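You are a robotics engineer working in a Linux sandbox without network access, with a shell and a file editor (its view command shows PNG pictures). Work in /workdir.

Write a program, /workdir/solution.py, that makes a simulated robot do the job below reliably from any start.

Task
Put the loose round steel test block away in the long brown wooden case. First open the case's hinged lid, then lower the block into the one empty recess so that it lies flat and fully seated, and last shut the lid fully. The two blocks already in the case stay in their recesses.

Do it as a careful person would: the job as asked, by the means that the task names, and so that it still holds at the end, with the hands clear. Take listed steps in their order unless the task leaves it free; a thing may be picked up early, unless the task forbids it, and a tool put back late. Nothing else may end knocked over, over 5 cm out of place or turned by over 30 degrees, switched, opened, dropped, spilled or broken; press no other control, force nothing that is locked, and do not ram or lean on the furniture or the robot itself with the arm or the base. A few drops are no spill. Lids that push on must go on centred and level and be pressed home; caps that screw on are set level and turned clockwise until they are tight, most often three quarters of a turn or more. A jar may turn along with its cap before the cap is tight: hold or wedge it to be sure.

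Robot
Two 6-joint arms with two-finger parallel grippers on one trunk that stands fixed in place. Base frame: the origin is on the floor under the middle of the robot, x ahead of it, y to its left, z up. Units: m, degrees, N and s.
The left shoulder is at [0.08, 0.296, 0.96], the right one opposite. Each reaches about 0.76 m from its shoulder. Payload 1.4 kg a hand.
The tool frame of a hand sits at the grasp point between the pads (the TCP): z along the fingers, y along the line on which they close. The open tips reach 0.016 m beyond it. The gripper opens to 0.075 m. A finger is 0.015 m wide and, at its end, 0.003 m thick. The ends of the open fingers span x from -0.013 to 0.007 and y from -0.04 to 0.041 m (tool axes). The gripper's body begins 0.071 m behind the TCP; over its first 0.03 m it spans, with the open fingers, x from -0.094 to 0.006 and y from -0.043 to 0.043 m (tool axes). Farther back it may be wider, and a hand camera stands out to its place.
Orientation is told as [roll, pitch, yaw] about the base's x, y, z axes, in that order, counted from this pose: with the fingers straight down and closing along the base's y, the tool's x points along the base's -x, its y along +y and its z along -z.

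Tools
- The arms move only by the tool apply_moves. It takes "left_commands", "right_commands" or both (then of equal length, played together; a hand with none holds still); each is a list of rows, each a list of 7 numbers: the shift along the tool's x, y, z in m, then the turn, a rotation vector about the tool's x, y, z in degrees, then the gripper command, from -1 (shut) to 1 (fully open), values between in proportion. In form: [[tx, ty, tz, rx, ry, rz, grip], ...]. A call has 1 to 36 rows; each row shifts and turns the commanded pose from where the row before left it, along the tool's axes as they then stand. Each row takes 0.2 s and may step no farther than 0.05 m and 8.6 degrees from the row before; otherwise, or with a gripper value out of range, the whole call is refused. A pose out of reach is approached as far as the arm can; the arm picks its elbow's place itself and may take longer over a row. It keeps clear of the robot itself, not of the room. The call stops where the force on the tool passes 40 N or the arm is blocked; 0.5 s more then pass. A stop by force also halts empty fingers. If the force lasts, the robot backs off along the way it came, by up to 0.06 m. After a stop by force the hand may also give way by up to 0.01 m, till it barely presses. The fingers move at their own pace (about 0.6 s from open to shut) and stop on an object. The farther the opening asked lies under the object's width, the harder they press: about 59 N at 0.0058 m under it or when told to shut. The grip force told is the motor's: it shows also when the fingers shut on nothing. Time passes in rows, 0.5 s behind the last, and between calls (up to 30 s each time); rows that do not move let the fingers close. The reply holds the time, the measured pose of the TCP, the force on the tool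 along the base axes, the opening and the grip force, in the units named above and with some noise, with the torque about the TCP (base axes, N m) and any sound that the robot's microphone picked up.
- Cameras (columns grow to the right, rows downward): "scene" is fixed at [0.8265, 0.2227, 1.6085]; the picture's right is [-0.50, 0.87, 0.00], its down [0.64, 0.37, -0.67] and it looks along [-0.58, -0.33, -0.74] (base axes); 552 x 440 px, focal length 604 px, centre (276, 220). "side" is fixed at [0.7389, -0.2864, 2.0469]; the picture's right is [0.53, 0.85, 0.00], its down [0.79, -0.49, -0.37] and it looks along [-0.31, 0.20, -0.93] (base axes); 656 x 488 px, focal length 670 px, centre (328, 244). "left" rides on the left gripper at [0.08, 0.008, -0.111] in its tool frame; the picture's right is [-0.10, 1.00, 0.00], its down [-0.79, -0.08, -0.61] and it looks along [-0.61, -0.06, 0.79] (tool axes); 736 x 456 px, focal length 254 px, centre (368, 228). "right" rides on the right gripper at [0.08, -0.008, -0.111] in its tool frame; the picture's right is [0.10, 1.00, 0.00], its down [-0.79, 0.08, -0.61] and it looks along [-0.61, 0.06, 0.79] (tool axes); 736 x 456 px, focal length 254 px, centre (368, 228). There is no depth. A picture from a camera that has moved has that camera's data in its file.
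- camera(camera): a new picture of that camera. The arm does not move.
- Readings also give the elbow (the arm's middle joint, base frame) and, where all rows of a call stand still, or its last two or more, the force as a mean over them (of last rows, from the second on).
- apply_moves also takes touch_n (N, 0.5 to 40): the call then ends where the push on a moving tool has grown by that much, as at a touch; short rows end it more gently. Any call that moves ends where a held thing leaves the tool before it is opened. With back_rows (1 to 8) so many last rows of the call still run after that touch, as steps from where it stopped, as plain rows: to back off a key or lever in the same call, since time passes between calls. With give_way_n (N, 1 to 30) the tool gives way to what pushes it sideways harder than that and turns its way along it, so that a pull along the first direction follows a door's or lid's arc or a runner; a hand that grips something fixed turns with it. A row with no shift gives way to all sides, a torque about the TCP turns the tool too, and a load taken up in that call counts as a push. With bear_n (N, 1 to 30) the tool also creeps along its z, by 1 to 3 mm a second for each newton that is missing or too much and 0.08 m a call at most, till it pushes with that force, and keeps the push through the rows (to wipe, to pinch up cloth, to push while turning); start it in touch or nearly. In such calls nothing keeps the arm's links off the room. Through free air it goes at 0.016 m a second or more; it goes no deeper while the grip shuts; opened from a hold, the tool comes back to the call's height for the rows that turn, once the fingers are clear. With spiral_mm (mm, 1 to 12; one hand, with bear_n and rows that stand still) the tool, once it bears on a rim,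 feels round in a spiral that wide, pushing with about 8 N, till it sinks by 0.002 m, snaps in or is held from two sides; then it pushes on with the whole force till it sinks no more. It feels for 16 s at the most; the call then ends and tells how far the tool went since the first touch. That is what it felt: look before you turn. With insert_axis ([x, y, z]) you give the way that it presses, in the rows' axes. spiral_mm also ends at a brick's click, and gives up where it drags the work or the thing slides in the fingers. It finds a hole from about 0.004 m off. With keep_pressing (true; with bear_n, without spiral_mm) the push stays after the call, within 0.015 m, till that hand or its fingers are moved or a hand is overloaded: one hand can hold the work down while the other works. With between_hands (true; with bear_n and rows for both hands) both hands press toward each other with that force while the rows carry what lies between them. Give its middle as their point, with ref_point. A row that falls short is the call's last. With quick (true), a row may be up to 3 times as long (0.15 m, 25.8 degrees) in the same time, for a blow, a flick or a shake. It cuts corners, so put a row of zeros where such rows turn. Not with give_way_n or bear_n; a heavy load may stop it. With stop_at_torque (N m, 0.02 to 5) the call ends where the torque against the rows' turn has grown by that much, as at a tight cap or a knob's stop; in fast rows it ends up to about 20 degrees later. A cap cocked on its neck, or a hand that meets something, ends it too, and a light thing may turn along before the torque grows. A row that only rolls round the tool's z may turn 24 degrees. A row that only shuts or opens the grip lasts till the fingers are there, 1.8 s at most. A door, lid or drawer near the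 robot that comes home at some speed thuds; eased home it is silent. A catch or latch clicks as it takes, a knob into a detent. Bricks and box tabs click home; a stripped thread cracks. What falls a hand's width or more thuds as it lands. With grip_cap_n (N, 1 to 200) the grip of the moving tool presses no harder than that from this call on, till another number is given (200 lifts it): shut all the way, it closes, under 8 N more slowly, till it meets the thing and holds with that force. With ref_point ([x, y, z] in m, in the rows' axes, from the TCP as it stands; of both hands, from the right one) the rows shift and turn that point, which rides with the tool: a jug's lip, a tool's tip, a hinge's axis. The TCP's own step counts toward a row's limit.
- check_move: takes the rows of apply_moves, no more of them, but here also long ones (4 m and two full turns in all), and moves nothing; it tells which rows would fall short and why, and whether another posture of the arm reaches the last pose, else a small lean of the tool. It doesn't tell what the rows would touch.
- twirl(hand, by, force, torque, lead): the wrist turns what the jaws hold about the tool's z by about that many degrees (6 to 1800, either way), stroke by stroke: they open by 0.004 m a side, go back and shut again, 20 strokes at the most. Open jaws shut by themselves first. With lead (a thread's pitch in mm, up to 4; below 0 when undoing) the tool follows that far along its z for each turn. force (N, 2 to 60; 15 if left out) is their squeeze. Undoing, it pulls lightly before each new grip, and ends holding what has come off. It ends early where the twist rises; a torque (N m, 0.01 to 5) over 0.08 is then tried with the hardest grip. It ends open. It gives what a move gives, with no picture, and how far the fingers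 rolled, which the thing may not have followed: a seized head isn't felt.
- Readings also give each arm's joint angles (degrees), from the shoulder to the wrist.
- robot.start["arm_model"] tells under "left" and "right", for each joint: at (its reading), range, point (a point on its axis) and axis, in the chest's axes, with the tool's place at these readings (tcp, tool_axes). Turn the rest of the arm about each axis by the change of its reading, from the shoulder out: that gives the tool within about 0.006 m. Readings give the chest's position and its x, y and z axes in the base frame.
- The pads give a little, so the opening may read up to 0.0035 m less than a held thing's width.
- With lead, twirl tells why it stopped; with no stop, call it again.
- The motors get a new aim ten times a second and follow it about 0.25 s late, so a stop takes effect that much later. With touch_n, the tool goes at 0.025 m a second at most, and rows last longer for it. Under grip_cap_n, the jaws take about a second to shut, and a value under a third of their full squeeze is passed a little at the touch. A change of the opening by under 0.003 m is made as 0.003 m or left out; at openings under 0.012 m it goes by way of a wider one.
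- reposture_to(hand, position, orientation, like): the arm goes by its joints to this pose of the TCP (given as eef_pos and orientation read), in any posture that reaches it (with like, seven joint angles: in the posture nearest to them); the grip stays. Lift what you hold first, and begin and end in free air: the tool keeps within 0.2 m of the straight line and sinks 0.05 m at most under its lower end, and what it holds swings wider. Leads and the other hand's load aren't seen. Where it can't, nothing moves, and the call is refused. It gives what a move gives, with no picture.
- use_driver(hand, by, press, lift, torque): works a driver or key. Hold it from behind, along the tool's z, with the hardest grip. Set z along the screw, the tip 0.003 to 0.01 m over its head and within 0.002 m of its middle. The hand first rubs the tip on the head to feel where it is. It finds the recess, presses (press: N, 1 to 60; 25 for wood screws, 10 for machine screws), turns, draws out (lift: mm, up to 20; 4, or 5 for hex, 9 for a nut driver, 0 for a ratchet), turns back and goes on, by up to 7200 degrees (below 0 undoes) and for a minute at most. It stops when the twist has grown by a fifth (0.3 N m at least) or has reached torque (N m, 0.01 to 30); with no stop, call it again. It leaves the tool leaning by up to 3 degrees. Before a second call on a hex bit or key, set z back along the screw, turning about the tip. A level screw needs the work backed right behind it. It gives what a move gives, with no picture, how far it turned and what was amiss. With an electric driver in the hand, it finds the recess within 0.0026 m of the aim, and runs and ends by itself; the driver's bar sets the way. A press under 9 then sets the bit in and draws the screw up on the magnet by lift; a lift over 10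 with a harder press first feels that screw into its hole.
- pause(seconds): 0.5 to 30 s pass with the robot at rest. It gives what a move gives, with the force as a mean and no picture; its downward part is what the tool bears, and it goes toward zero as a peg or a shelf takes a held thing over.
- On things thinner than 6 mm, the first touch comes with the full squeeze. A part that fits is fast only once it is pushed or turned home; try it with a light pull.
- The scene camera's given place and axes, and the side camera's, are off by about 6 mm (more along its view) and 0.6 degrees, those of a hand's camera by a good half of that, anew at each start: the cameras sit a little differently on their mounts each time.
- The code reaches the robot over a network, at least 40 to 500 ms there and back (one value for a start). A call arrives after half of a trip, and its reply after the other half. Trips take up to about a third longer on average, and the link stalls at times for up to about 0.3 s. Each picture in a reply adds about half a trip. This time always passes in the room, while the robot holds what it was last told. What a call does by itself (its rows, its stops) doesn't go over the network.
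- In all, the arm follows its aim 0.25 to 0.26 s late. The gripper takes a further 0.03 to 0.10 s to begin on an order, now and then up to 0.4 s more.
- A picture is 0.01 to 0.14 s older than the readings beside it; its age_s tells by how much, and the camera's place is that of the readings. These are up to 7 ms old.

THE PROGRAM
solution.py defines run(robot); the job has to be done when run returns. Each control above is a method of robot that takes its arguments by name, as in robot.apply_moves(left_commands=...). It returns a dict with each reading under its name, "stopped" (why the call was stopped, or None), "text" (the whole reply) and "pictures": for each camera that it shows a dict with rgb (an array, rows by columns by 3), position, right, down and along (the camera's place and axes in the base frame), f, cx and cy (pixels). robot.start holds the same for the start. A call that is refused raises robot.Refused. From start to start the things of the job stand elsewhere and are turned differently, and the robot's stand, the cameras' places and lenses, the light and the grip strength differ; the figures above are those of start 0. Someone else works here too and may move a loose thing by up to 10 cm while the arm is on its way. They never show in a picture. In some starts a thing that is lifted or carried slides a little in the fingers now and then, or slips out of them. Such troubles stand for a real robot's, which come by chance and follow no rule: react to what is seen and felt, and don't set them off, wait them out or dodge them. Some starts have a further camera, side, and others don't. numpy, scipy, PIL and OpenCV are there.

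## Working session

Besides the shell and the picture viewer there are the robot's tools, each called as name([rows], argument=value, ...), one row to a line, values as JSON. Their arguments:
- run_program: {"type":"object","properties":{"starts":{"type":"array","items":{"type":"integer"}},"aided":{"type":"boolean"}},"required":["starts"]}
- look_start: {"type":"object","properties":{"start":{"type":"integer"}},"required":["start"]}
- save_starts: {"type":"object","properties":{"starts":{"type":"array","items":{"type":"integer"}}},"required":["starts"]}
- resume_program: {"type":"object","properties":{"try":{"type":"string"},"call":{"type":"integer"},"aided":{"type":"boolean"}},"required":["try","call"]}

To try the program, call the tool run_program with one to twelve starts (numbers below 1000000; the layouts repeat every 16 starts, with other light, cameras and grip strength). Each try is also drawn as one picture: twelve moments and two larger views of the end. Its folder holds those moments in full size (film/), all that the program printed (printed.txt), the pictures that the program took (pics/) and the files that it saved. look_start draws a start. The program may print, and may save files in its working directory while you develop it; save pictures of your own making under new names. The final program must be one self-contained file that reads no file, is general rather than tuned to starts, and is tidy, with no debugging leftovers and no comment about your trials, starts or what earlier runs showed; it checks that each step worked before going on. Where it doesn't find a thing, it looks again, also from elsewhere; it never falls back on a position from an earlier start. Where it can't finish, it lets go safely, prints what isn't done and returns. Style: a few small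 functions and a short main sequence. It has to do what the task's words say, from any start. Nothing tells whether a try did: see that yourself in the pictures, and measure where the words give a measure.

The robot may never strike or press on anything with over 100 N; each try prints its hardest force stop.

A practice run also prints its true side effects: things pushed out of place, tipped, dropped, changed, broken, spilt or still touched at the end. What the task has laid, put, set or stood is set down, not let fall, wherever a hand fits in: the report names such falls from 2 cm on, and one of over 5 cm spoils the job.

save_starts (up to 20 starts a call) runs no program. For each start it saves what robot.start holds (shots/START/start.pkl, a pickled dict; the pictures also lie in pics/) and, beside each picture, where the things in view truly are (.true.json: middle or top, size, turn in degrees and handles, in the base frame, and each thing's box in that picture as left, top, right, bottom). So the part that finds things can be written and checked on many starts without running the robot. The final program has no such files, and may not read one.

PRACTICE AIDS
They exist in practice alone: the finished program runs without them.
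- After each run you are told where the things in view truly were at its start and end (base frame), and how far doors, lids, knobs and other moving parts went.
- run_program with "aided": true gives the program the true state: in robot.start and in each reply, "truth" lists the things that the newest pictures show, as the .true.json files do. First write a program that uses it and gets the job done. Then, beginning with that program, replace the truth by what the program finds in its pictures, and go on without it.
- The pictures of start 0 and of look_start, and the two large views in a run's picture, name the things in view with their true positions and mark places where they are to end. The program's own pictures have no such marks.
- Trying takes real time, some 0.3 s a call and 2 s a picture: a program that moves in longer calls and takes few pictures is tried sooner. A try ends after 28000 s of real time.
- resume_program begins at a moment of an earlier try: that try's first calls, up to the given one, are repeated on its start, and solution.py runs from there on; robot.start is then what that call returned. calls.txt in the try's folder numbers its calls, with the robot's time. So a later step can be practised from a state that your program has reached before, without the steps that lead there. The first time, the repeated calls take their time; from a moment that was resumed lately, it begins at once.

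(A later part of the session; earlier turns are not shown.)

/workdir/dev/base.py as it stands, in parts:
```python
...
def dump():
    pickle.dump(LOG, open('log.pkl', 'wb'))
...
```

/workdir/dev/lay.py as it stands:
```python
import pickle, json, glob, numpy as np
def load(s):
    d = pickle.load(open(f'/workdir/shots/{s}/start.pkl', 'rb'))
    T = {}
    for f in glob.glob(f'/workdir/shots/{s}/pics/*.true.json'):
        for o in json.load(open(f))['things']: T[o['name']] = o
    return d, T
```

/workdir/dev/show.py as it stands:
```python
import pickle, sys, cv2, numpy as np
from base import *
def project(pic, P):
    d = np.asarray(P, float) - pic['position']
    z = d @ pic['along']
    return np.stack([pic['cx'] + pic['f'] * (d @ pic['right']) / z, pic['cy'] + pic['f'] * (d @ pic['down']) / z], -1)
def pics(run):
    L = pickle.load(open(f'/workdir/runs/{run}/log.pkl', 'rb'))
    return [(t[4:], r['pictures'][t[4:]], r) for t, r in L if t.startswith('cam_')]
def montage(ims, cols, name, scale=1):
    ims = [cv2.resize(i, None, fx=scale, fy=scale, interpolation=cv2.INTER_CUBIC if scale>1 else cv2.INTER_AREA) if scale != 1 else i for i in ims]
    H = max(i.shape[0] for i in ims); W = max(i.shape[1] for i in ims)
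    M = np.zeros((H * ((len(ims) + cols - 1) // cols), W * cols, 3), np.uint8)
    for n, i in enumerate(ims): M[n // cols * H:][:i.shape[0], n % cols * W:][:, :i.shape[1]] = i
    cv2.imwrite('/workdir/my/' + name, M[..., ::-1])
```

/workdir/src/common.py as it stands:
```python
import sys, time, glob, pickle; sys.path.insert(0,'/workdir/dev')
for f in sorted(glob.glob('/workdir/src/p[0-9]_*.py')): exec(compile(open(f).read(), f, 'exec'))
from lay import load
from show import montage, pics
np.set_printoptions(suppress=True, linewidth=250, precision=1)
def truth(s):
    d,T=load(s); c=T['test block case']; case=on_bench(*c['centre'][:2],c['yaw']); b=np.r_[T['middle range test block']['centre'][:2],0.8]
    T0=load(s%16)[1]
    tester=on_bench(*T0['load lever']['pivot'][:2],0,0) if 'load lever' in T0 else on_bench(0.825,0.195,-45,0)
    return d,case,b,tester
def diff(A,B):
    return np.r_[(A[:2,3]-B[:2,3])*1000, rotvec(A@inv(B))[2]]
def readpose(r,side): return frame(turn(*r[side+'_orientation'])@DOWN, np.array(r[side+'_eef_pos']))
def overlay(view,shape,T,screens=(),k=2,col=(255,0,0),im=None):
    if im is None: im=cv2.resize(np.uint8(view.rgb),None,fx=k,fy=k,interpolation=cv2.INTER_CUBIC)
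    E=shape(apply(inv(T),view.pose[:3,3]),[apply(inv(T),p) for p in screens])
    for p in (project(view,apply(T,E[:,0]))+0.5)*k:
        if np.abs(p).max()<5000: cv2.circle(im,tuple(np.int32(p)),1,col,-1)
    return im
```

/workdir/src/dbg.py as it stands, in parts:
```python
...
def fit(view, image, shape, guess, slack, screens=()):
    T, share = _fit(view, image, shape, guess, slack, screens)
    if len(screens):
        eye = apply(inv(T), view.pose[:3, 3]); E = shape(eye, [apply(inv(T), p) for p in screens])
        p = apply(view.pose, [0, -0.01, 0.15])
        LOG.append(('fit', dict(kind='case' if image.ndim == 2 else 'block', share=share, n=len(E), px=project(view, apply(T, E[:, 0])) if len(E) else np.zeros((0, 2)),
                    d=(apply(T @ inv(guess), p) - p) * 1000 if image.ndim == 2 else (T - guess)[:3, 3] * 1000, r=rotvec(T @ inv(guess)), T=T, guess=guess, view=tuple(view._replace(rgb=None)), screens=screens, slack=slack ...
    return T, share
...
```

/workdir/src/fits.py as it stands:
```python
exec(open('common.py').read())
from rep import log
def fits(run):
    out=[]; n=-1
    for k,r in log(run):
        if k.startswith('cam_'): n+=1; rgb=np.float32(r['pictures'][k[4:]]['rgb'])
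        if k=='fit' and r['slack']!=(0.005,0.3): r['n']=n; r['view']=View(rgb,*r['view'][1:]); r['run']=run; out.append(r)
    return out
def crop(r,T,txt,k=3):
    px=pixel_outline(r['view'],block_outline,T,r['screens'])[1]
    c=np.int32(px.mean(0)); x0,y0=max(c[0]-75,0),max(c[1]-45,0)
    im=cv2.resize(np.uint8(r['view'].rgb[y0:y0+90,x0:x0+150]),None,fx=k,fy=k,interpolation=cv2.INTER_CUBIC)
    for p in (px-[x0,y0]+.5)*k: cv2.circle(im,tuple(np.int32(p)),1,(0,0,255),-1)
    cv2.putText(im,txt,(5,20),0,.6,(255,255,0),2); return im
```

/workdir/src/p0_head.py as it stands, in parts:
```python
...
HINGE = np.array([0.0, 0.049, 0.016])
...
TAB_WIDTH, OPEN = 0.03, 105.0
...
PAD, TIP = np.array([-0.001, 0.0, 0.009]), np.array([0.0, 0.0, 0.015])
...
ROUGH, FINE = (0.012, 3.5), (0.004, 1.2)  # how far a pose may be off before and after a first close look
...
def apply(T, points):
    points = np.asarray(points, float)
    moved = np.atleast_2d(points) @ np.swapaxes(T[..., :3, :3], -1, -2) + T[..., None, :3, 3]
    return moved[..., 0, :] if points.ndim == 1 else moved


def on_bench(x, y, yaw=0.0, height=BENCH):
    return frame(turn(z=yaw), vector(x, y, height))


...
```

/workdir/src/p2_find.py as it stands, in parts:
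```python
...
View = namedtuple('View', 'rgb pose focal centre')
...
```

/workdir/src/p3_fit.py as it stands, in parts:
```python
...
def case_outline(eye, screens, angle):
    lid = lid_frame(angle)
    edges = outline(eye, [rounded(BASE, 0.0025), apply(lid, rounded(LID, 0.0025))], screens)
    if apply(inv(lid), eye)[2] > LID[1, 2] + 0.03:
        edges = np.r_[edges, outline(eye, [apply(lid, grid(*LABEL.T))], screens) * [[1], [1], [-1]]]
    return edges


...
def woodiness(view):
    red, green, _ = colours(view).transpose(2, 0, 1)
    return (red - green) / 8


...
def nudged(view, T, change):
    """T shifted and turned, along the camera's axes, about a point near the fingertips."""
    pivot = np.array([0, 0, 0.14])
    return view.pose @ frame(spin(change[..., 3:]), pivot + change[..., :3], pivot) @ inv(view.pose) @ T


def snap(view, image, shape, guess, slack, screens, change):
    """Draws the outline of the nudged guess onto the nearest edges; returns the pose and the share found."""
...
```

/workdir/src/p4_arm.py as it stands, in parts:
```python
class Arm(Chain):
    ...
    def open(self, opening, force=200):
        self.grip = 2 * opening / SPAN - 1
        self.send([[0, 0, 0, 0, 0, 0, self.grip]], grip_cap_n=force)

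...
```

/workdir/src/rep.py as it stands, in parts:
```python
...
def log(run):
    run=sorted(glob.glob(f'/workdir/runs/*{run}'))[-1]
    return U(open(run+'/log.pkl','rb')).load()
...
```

View /workdir/my/rep.png

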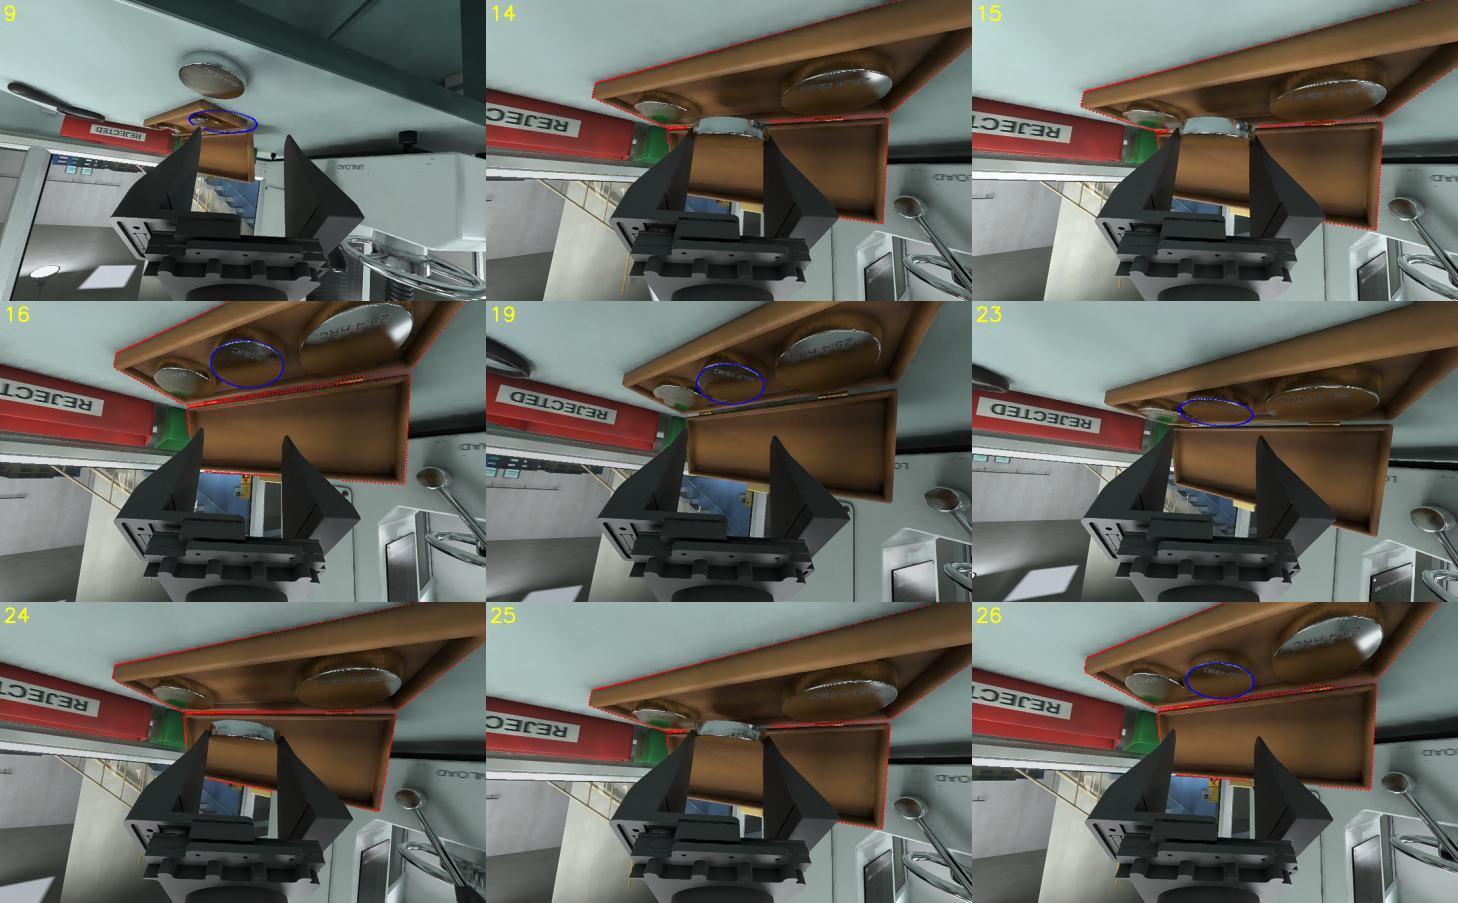

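```bash
cd /workdir/src; cat > t_conv0.py <<'E'
# best-known poses for logged open-case pictures
exec(open('fits.py').read())
half=int(sys.argv[1]); out=[]
runs=[p.split('/')[-1] for p in sorted(glob.glob('/workdir/runs/020_start*'))][half::2]
for run in runs:
    for r in fits(run):
        if r['kind']!='case': continue
        v=r['view']; im=woodiness(v)
        s0=snap(v,im,lambda *a:case_outline(*a,0),r['T'],np.repeat(FINE,3),r['screens'],np.zeros(6))[1]
        ang=0 if s0>r['share']-0.03 else OPEN
        T,s=r['T'],r['share']; sh=lambda *a:case_outline(*a,ang); rng=np.random.default_rng(0)
        if s<0.9:
            for i in range(10 if s<0.65 else 1):
                T2,s2=fit(v,im,sh,nudged(v,T,rng.normal(size=6)*np.repeat(ROUGH,3)*(i>0)),ROUGH,r['screens'])
                if s2>s: T,s=T2,s2
        p=apply(v.pose,[0,-0.01,0.15]); d=norm(apply(T@inv(r['T']),p)-p)*1000
        if s<0.7 or d>2.5: print(run,r['n'],ang,round(r['share'],2),round(s,2),round(d,1))
        out.append(dict(run=run,n=r['n'],ang=ang,T=T,s=s,view=(np.uint8(v.rgb),)+tuple(v[1:]),screens=r['screens'],guess=r['guess'],slack=r['slack']))
pickle.dump(out,open(f'/workdir/my/conv{half}.pkl','wb'))
E
export OMP_NUM_THREADS=1; time (python3 t_conv0.py 0 > o1.txt & python3 t_conv0.py 1 > o2.txt; wait); cat o1.txt o2.txt
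```

```text
020_start1 16 105.0 0.65 0.65 0.0
020_start10 17 105.0 0.47 0.53 12.7
020_start10 18 105.0 0.52 0.63 13.3
020_start10 19 105.0 0.52 0.54 2.7
020_start10 50 105.0 0.77 0.84 9.5
real	0m30.909s
user	0m47.628s
sys	0m0.472s
```

```bash
cd /workdir/src; cat > t_v.py <<'E'
exec(open('common.py').read())
D=pickle.load(open('/workdir/my/conv0.pkl','rb'))+pickle.load(open('/workdir/my/conv1.pkl','rb'))
ims=[]
for r in D:
    if r['run']=='020_start10' and r['n'] in (17,19,50):
        v=View(np.float32(r['view'][0]),*r['view'][1:])
        ims.append(overlay(v,lambda *a:case_outline(*a,r['ang']),r['T'],r['screens'],k=1))
        w=np.clip(woodiness(v)*30+100,0,255).astype(np.uint8); ims.append(np.dstack([w]*3))
montage(ims,2,'rep.png',1)
print(np.percentile([r['s'] for r in D if r['ang']],[0,5,25,50,75]),np.percentile([r['s'] for r in D if not r['ang']],[0,5,25,50,75]))
E
python3 t_v.py
```

```text
[0.5 0.7 0.8 0.8 0.9] [0.8 0.8 0.9 1.  1. ]
```

View /workdir/my/rep.png

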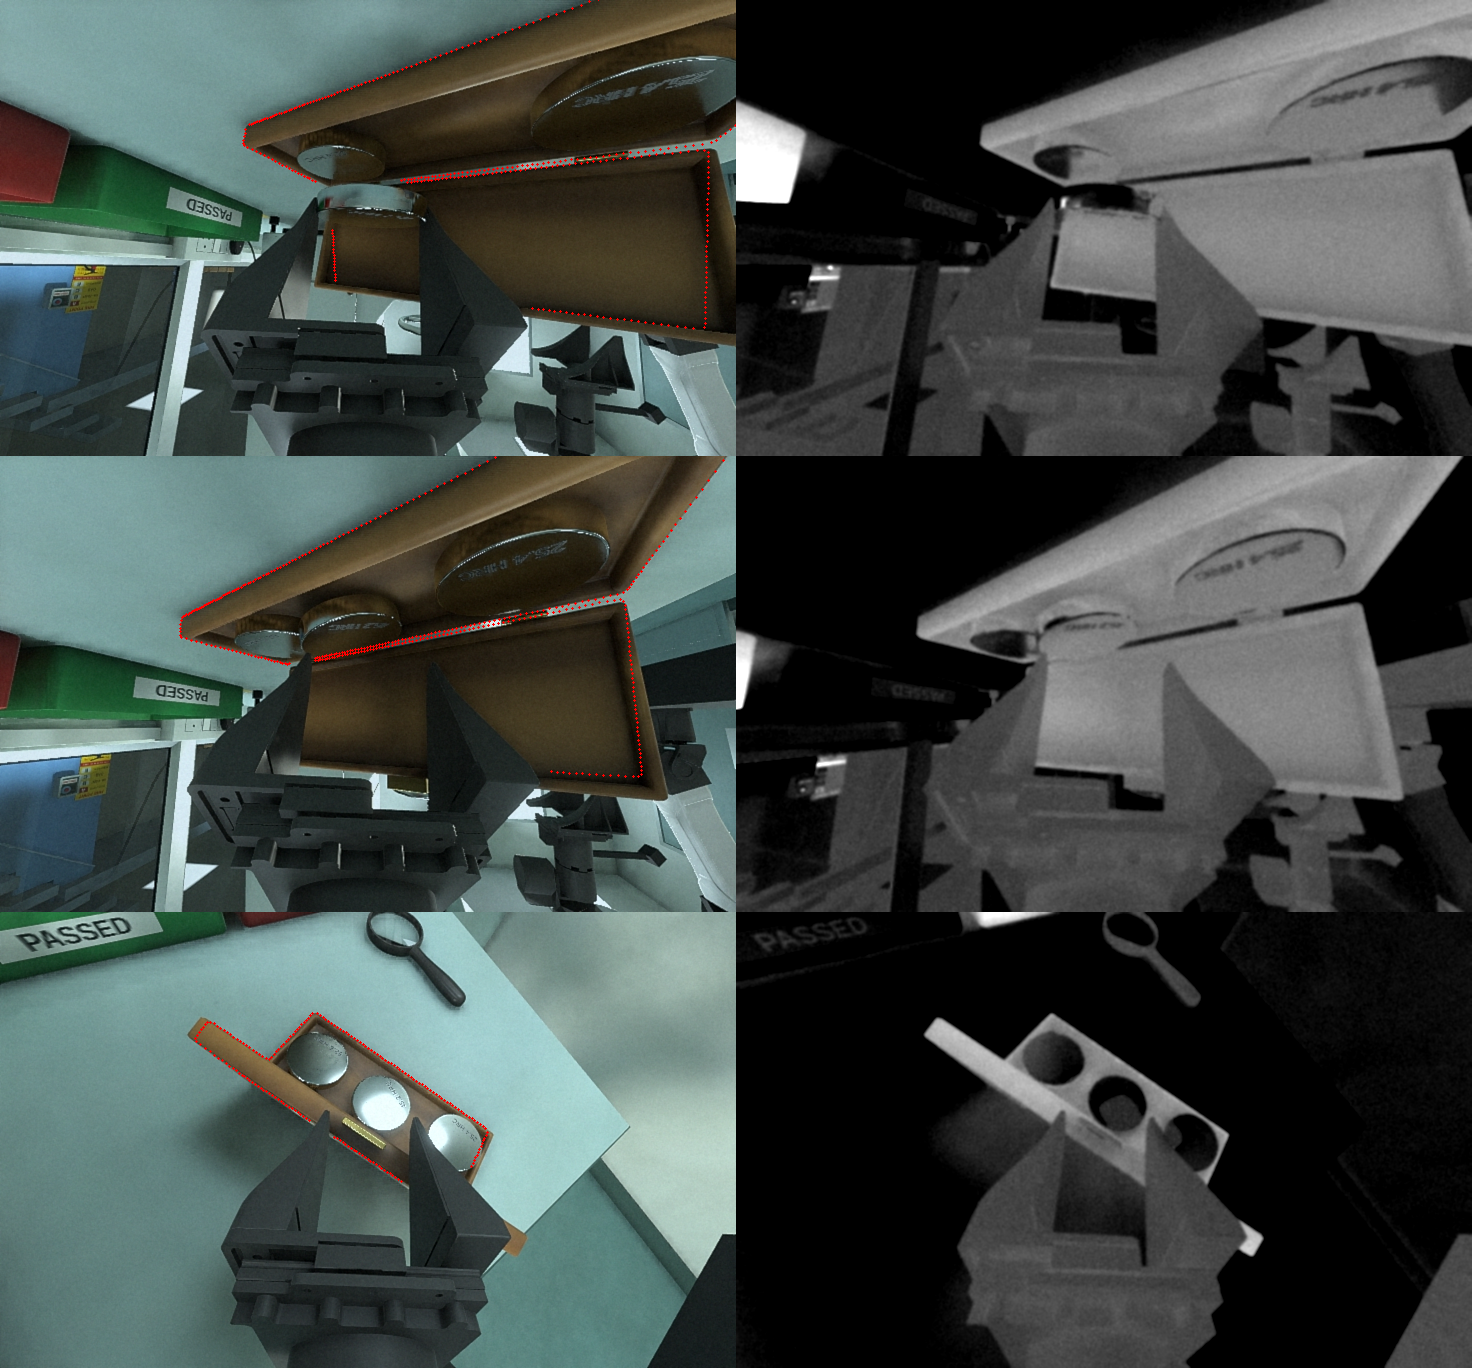

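```bash
cd /workdir/src; cat > t_v2.py <<'E'
exec(open('fits.py').read())
for r in fits('020_start10'):
    if r['n'] in (17,18,19,29,31,48,49,50) and r['kind']=='case':
        v=r['view']; im=woodiness(v); out=[]
        for a in (84,87,90,93,96,99,102,105):
            T,s=fit(v,im,lambda *x:case_outline(*x,a),r['guess'],ROUGH,r['screens']); p=apply(v.pose,[0,-0.01,0.15])
            out.append(f"{s:.2f}({norm(apply(T@inv(r['T']),p)-p)*1000:.0f})")
        print(r['n'],round(r['share'],2),r['d'],' '.join(out))
L=log('020_start10'); case=on_bench(.553,-.11,25)
for k,r in L:
    if k=='apply_moves' and (35<r['time']<52 or 470<r['time']<505) and 'right_commands' in r['args']:
        p=apply(inv(case)@readpose(r,'right'),TIP)-HINGE; print(r['time'],len(r['args']['right_commands']),p*1000,round(norm(p[1:])*1000,1),round(np.degrees(np.arctan2(p[2],-p[1])),1),r['right_grip_width'],r['right_ft_force'])
E
python3 t_v2.py
```

```text
17 0.47 [-19.2   4.2  -1.6] 0.76(14) 0.73(11) 0.75(14) 0.66(12) 0.63(11) 0.56(10) 0.50(8) 0.47(0)
18 0.52 [-1.3  4.1  0.6] 0.78(14) 0.71(12) 0.64(15) 0.60(9) 0.55(10) 0.54(3) 0.62(13) 0.62(13)
19 0.52 [-9.8 -6.5 -1.5] 0.65(1) 0.77(2) 0.63(2) 0.54(0) 0.51(2) 0.52(1) 0.52(1) 0.52(0)
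29 0.72 [-7.8  2.4  0.2] 0.67(0) 0.67(0) 0.67(0) 0.68(0) 0.69(0) 0.70(3) 0.70(2) 0.72(0)
31 0.72 [ 1.  -2.2 -0.3] 0.75(0) 0.75(1) 0.75(1) 0.73(1) 0.70(1) 0.69(1) 0.61(0) 0.72(0)
48 0.92 [-1.9 -0.4 -1.6] 0.33(20) 0.33(6) 0.61(31) 0.64(24) 0.82(20) 0.88(14) 0.92(9) 0.92(0)
49 0.81 [-0.5  0.3  0.1] 0.33(6) 0.34(9) 0.35(10) 0.48(18) 0.67(16) 0.79(14) 0.83(8) 0.81(0)
50 0.77 [ 0.2 -1.2 -2.8] 0.44(16) 0.44(10) 0.44(3) 0.46(7) 0.57(16) 0.74(22) 0.80(16) 0.81(9)
35.7 2 [   2.7 -105.3    3.1] 105.4 1.7 0.05 [-7.8, -1.2, 0.0]
37.5 2 [   3.2 -104.6    3.6] 104.7 2.0 0.05 [3.9, -0.5, -0.1]
38.5 2 [   3.3 -104.5    4.1] 104.6 2.3 0.05 [8.8, 0.5, -1.4]
40.8 1 [   1.6 -103.8    6.3] 104.0 3.5 0.0296 [3.8, -0.1, 0.1]
48.8 36 [ -7.4   4.9 108.5] 108.6 92.6 0.0086 [-6.2, -8.8, -0.2]
50.5 1 [ -8.5   4.2 110.5] 110.6 92.2 0.0502 [-1.0, -2.4, 0.6]
471.1 6 [  1.1  18.4 110.9] 112.4 99.4 0.0498 [-3.7, -5.8, 0.5]
472.2 2 [  3.   15.9 103.8] 105.0 98.7 0.0498 [-2.2, -2.5, 0.5]
473.6 4 [  1.9  16.8 104. ] 105.3 99.2 0.0498 [-3.1, -6.3, 0.0]
474.9 3 [  2.5  18.5 105. ] 106.7 100.0 0.0498 [-0.3, -0.8, 0.2]
476.9 4 [ 2.7 23.6 99.9] 102.7 103.3 0.0498 [-5.4, -7.8, 1.6]
478.2 3 [ 3.  26.9 98.4] 102.0 105.3 0.0496 [-4.7, -8.1, 3.3]
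479.4 2 [ 3.2 27.7 97.9] 101.7 105.8 0.0496 [-3.0, -6.4, 3.8]
480.4 2 [ 3.6 26.1 97.5] 100.9 105.0 0.0496 [-6.7, -9.3, 4.1]
482.1 2 [ 3.5 27.1 97. ] 100.8 105.6 0.0496 [-6.8, -10.2, 3.8]
483.4 2 [ 4.7 27.7 97.1] 100.9 105.9 0.0496 [-7.2, -8.8, 4.5]
484.4 2 [ 4.9 27.5 97.1] 100.9 105.8 0.0496 [-3.3, -2.6, 3.8]
485.5 2 [ 4.8 27.3 96.9] 100.7 105.7 0.0496 [-3.8, -3.5, 4.3]
487.9 1 [ 6.6 28.4 96.7] 100.8 106.3 0.0277 [-1.5, 0.9, 6.3]
496.0 36 [   3.6 -105.     1.6] 105.0 0.9 0.0298 [0.5, -1.8, 1.9]
502.2 28 [   4.3 -105.2   -1. ] 105.2 -0.5 0.0298 [0.7, -0.2, 7.7]
503.3 1 [   5.1 -106.6   -4.4] 106.7 -2.4 0.0447 [0.0, -0.8, 4.5]
504.7 4 [  -4.5 -113.8   -5.3] 113.9 -2.7 0.0447 [11.4, 2.3, -1.0]
```

```bash
cd /workdir/src; python3 rep.py 020_start10 q 4 6 29 48 49 50 >/dev/null
```

```text
(no output)
```

View /workdir/my/rep.png

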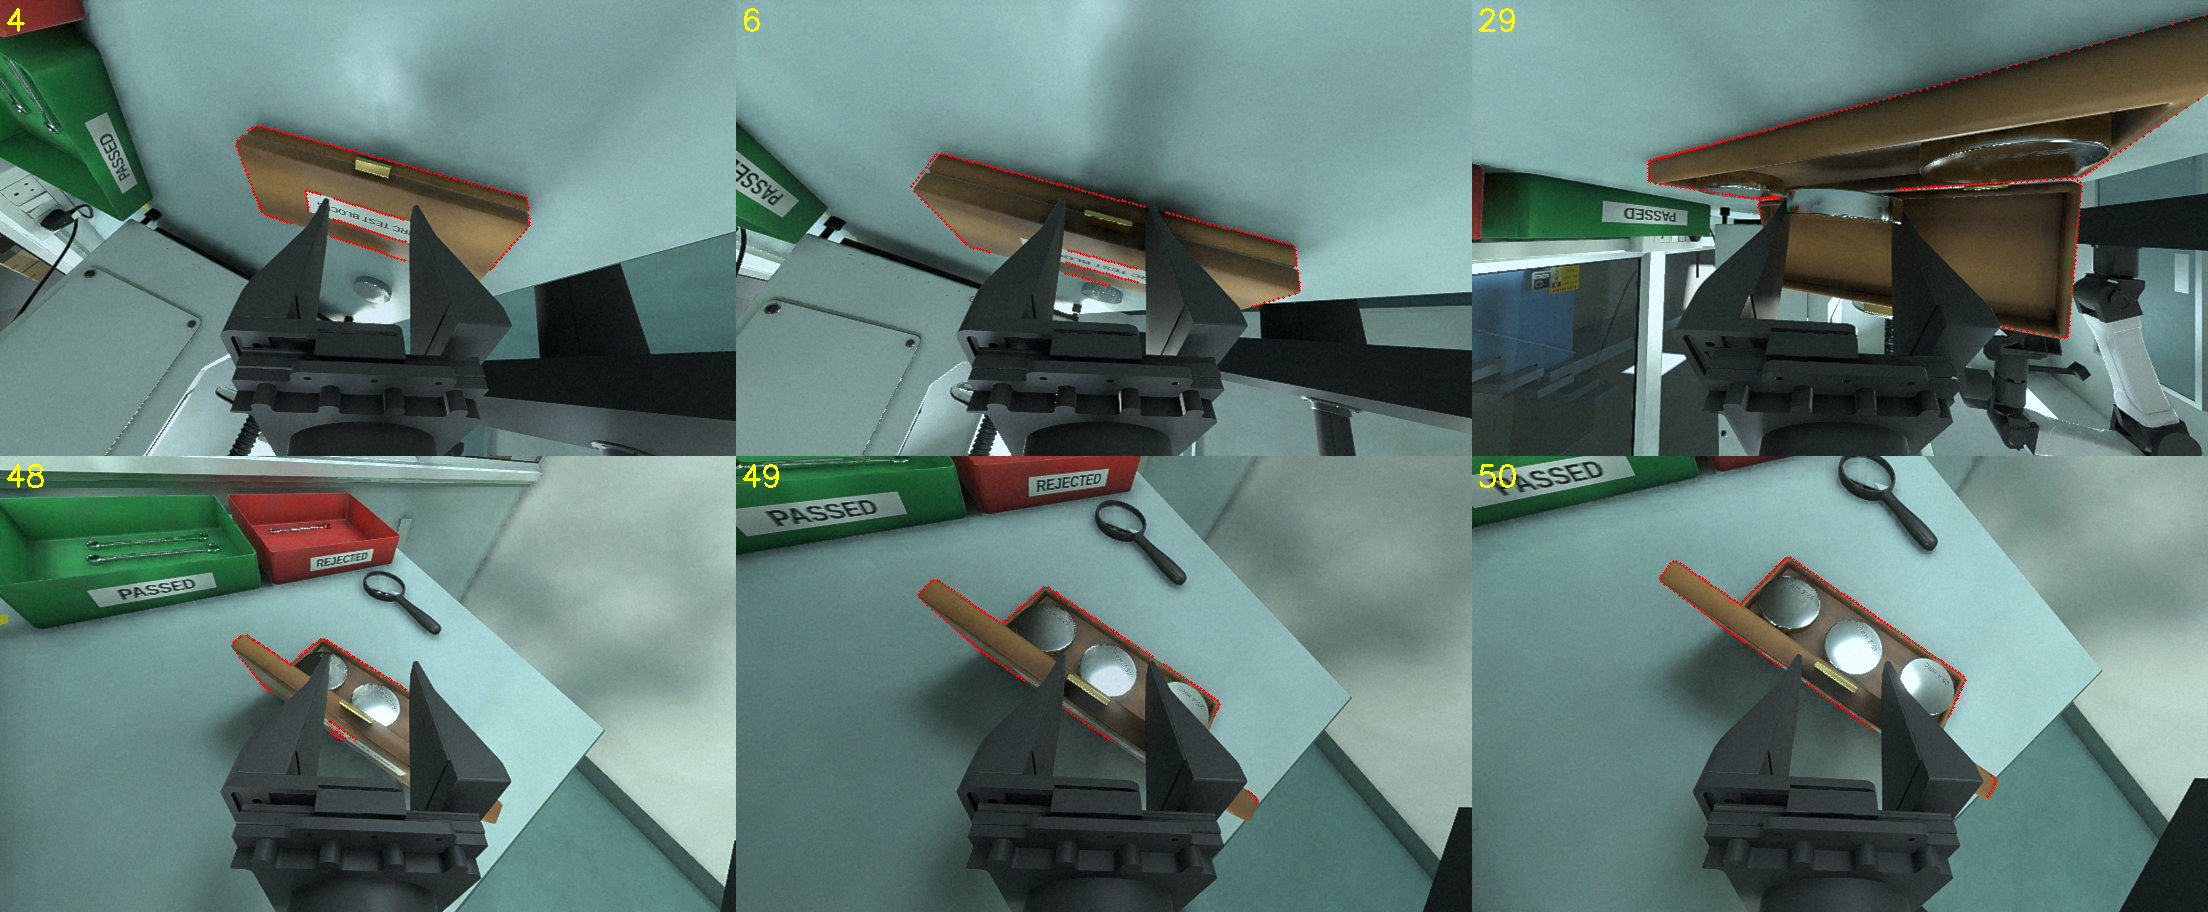

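```bash
cd /workdir/src; python3 - <<'E'
exec(open('common.py').read())
from rep import log
for s in (1,4,6,8,9,11,12,15):
    L=log(f'020_start{s}'); calls=[r for k,r in L if k=='apply_moves']
    i=[j for j,r in enumerate(calls) if r['args'].get('grip_cap_n')==14][-1]; out=[]
    for r in calls[i+1:i+4]:
        side=[k for k in r['args'] if k.endswith('commands')][0][:-9]; rows=np.array(r['args'][side+'_commands'])
        out.append(f"{len(rows)} rows z={apply(readpose(r,side),TIP)[2]*1000:.1f} Fz={r[side+'_ft_force'][2]}"+(' THUD' if 'thud' in r['text'] else ''))
        if r is calls[i+2]: rr=' '.join('%.1f'%x for x in norm(rows[:,:3],axis=1)*1000)
    print(s,' | '.join(out),'\n     ',rr)
E
```

```text
1 36 rows z=846.1 Fz=1.7 | 22 rows z=832.9 Fz=1.4 | 1 rows z=831.9 Fz=2.0 THUD 
      0.2 0.8 0.7 0.7 0.7 0.7 0.7 0.7 1.0 0.7 0.7 0.7 0.6 0.7 0.6 0.8 0.5 0.7 0.2 1.0 0.2 1.0
4 36 rows z=843.1 Fz=4.0 | 21 rows z=827.8 Fz=4.1 THUD | 1 rows z=827.6 Fz=2.3 
      0.5 1.7 0.5 1.6 0.5 1.5 0.5 1.6 0.5 1.6 0.9 1.6 0.5 1.6 0.5 1.4 0.5 1.5 0.5 1.5 0.5
6 36 rows z=840.4 Fz=0.8 | 26 rows z=822.7 Fz=3.5 | 1 rows z=822.6 Fz=2.5 
      1.7 1.7 1.9 1.7 0.4 0.7 0.8 0.6 0.8 0.4 2.0 0.4 1.5 0.4 1.5 0.4 1.5 0.4 1.5 0.4 1.6 0.7 1.4 0.4 1.4 0.4
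8 36 rows z=839.2 Fz=2.5 | 21 rows z=825.5 Fz=2.3 | 1 rows z=823.5 Fz=2.7 THUD 
      0.8 0.7 0.7 0.7 0.7 1.0 0.7 0.7 0.7 0.7 0.7 0.6 0.7 0.6 0.8 0.5 0.7 0.3 1.0 0.5 1.8
9 36 rows z=835.2 Fz=1.2 | 23 rows z=823.4 Fz=2.1 THUD | 1 rows z=820.1 Fz=0.1 
      1.7 0.9 0.9 0.5 0.8 0.5 0.8 0.5 1.0 0.5 0.8 0.5 0.8 0.5 0.8 0.5 1.1 0.6 0.8 0.5 0.8 0.5 0.8
11 36 rows z=837.9 Fz=2.0 | 22 rows z=827.6 Fz=3.7 | 1 rows z=827.2 Fz=2.4 
      0.2 0.8 0.7 0.7 0.7 0.7 0.7 0.7 0.7 0.7 0.7 0.7 0.6 0.7 0.6 0.8 0.5 0.8 0.2 1.0 0.5 1.8
12 36 rows z=832.0 Fz=2.3 | 22 rows z=819.6 Fz=3.1 | 1 rows z=819.7 Fz=2.1 
      0.2 0.8 0.7 0.7 0.7 0.7 0.7 0.7 0.7 0.7 0.6 0.7 0.6 0.7 0.6 0.8 0.5 0.8 0.5 1.8 0.5 1.0
15 36 rows z=826.1 Fz=1.8 | 24 rows z=813.3 Fz=4.5 THUD | 1 rows z=812.6 Fz=2.3 
      1.7 2.0 0.4 0.7 0.8 0.5 1.9 0.3 0.3 1.3 0.5 0.8 0.9 0.8 0.6 0.7 0.6 0.7 0.2 1.5 0.4 1.5 0.4 1.5
```

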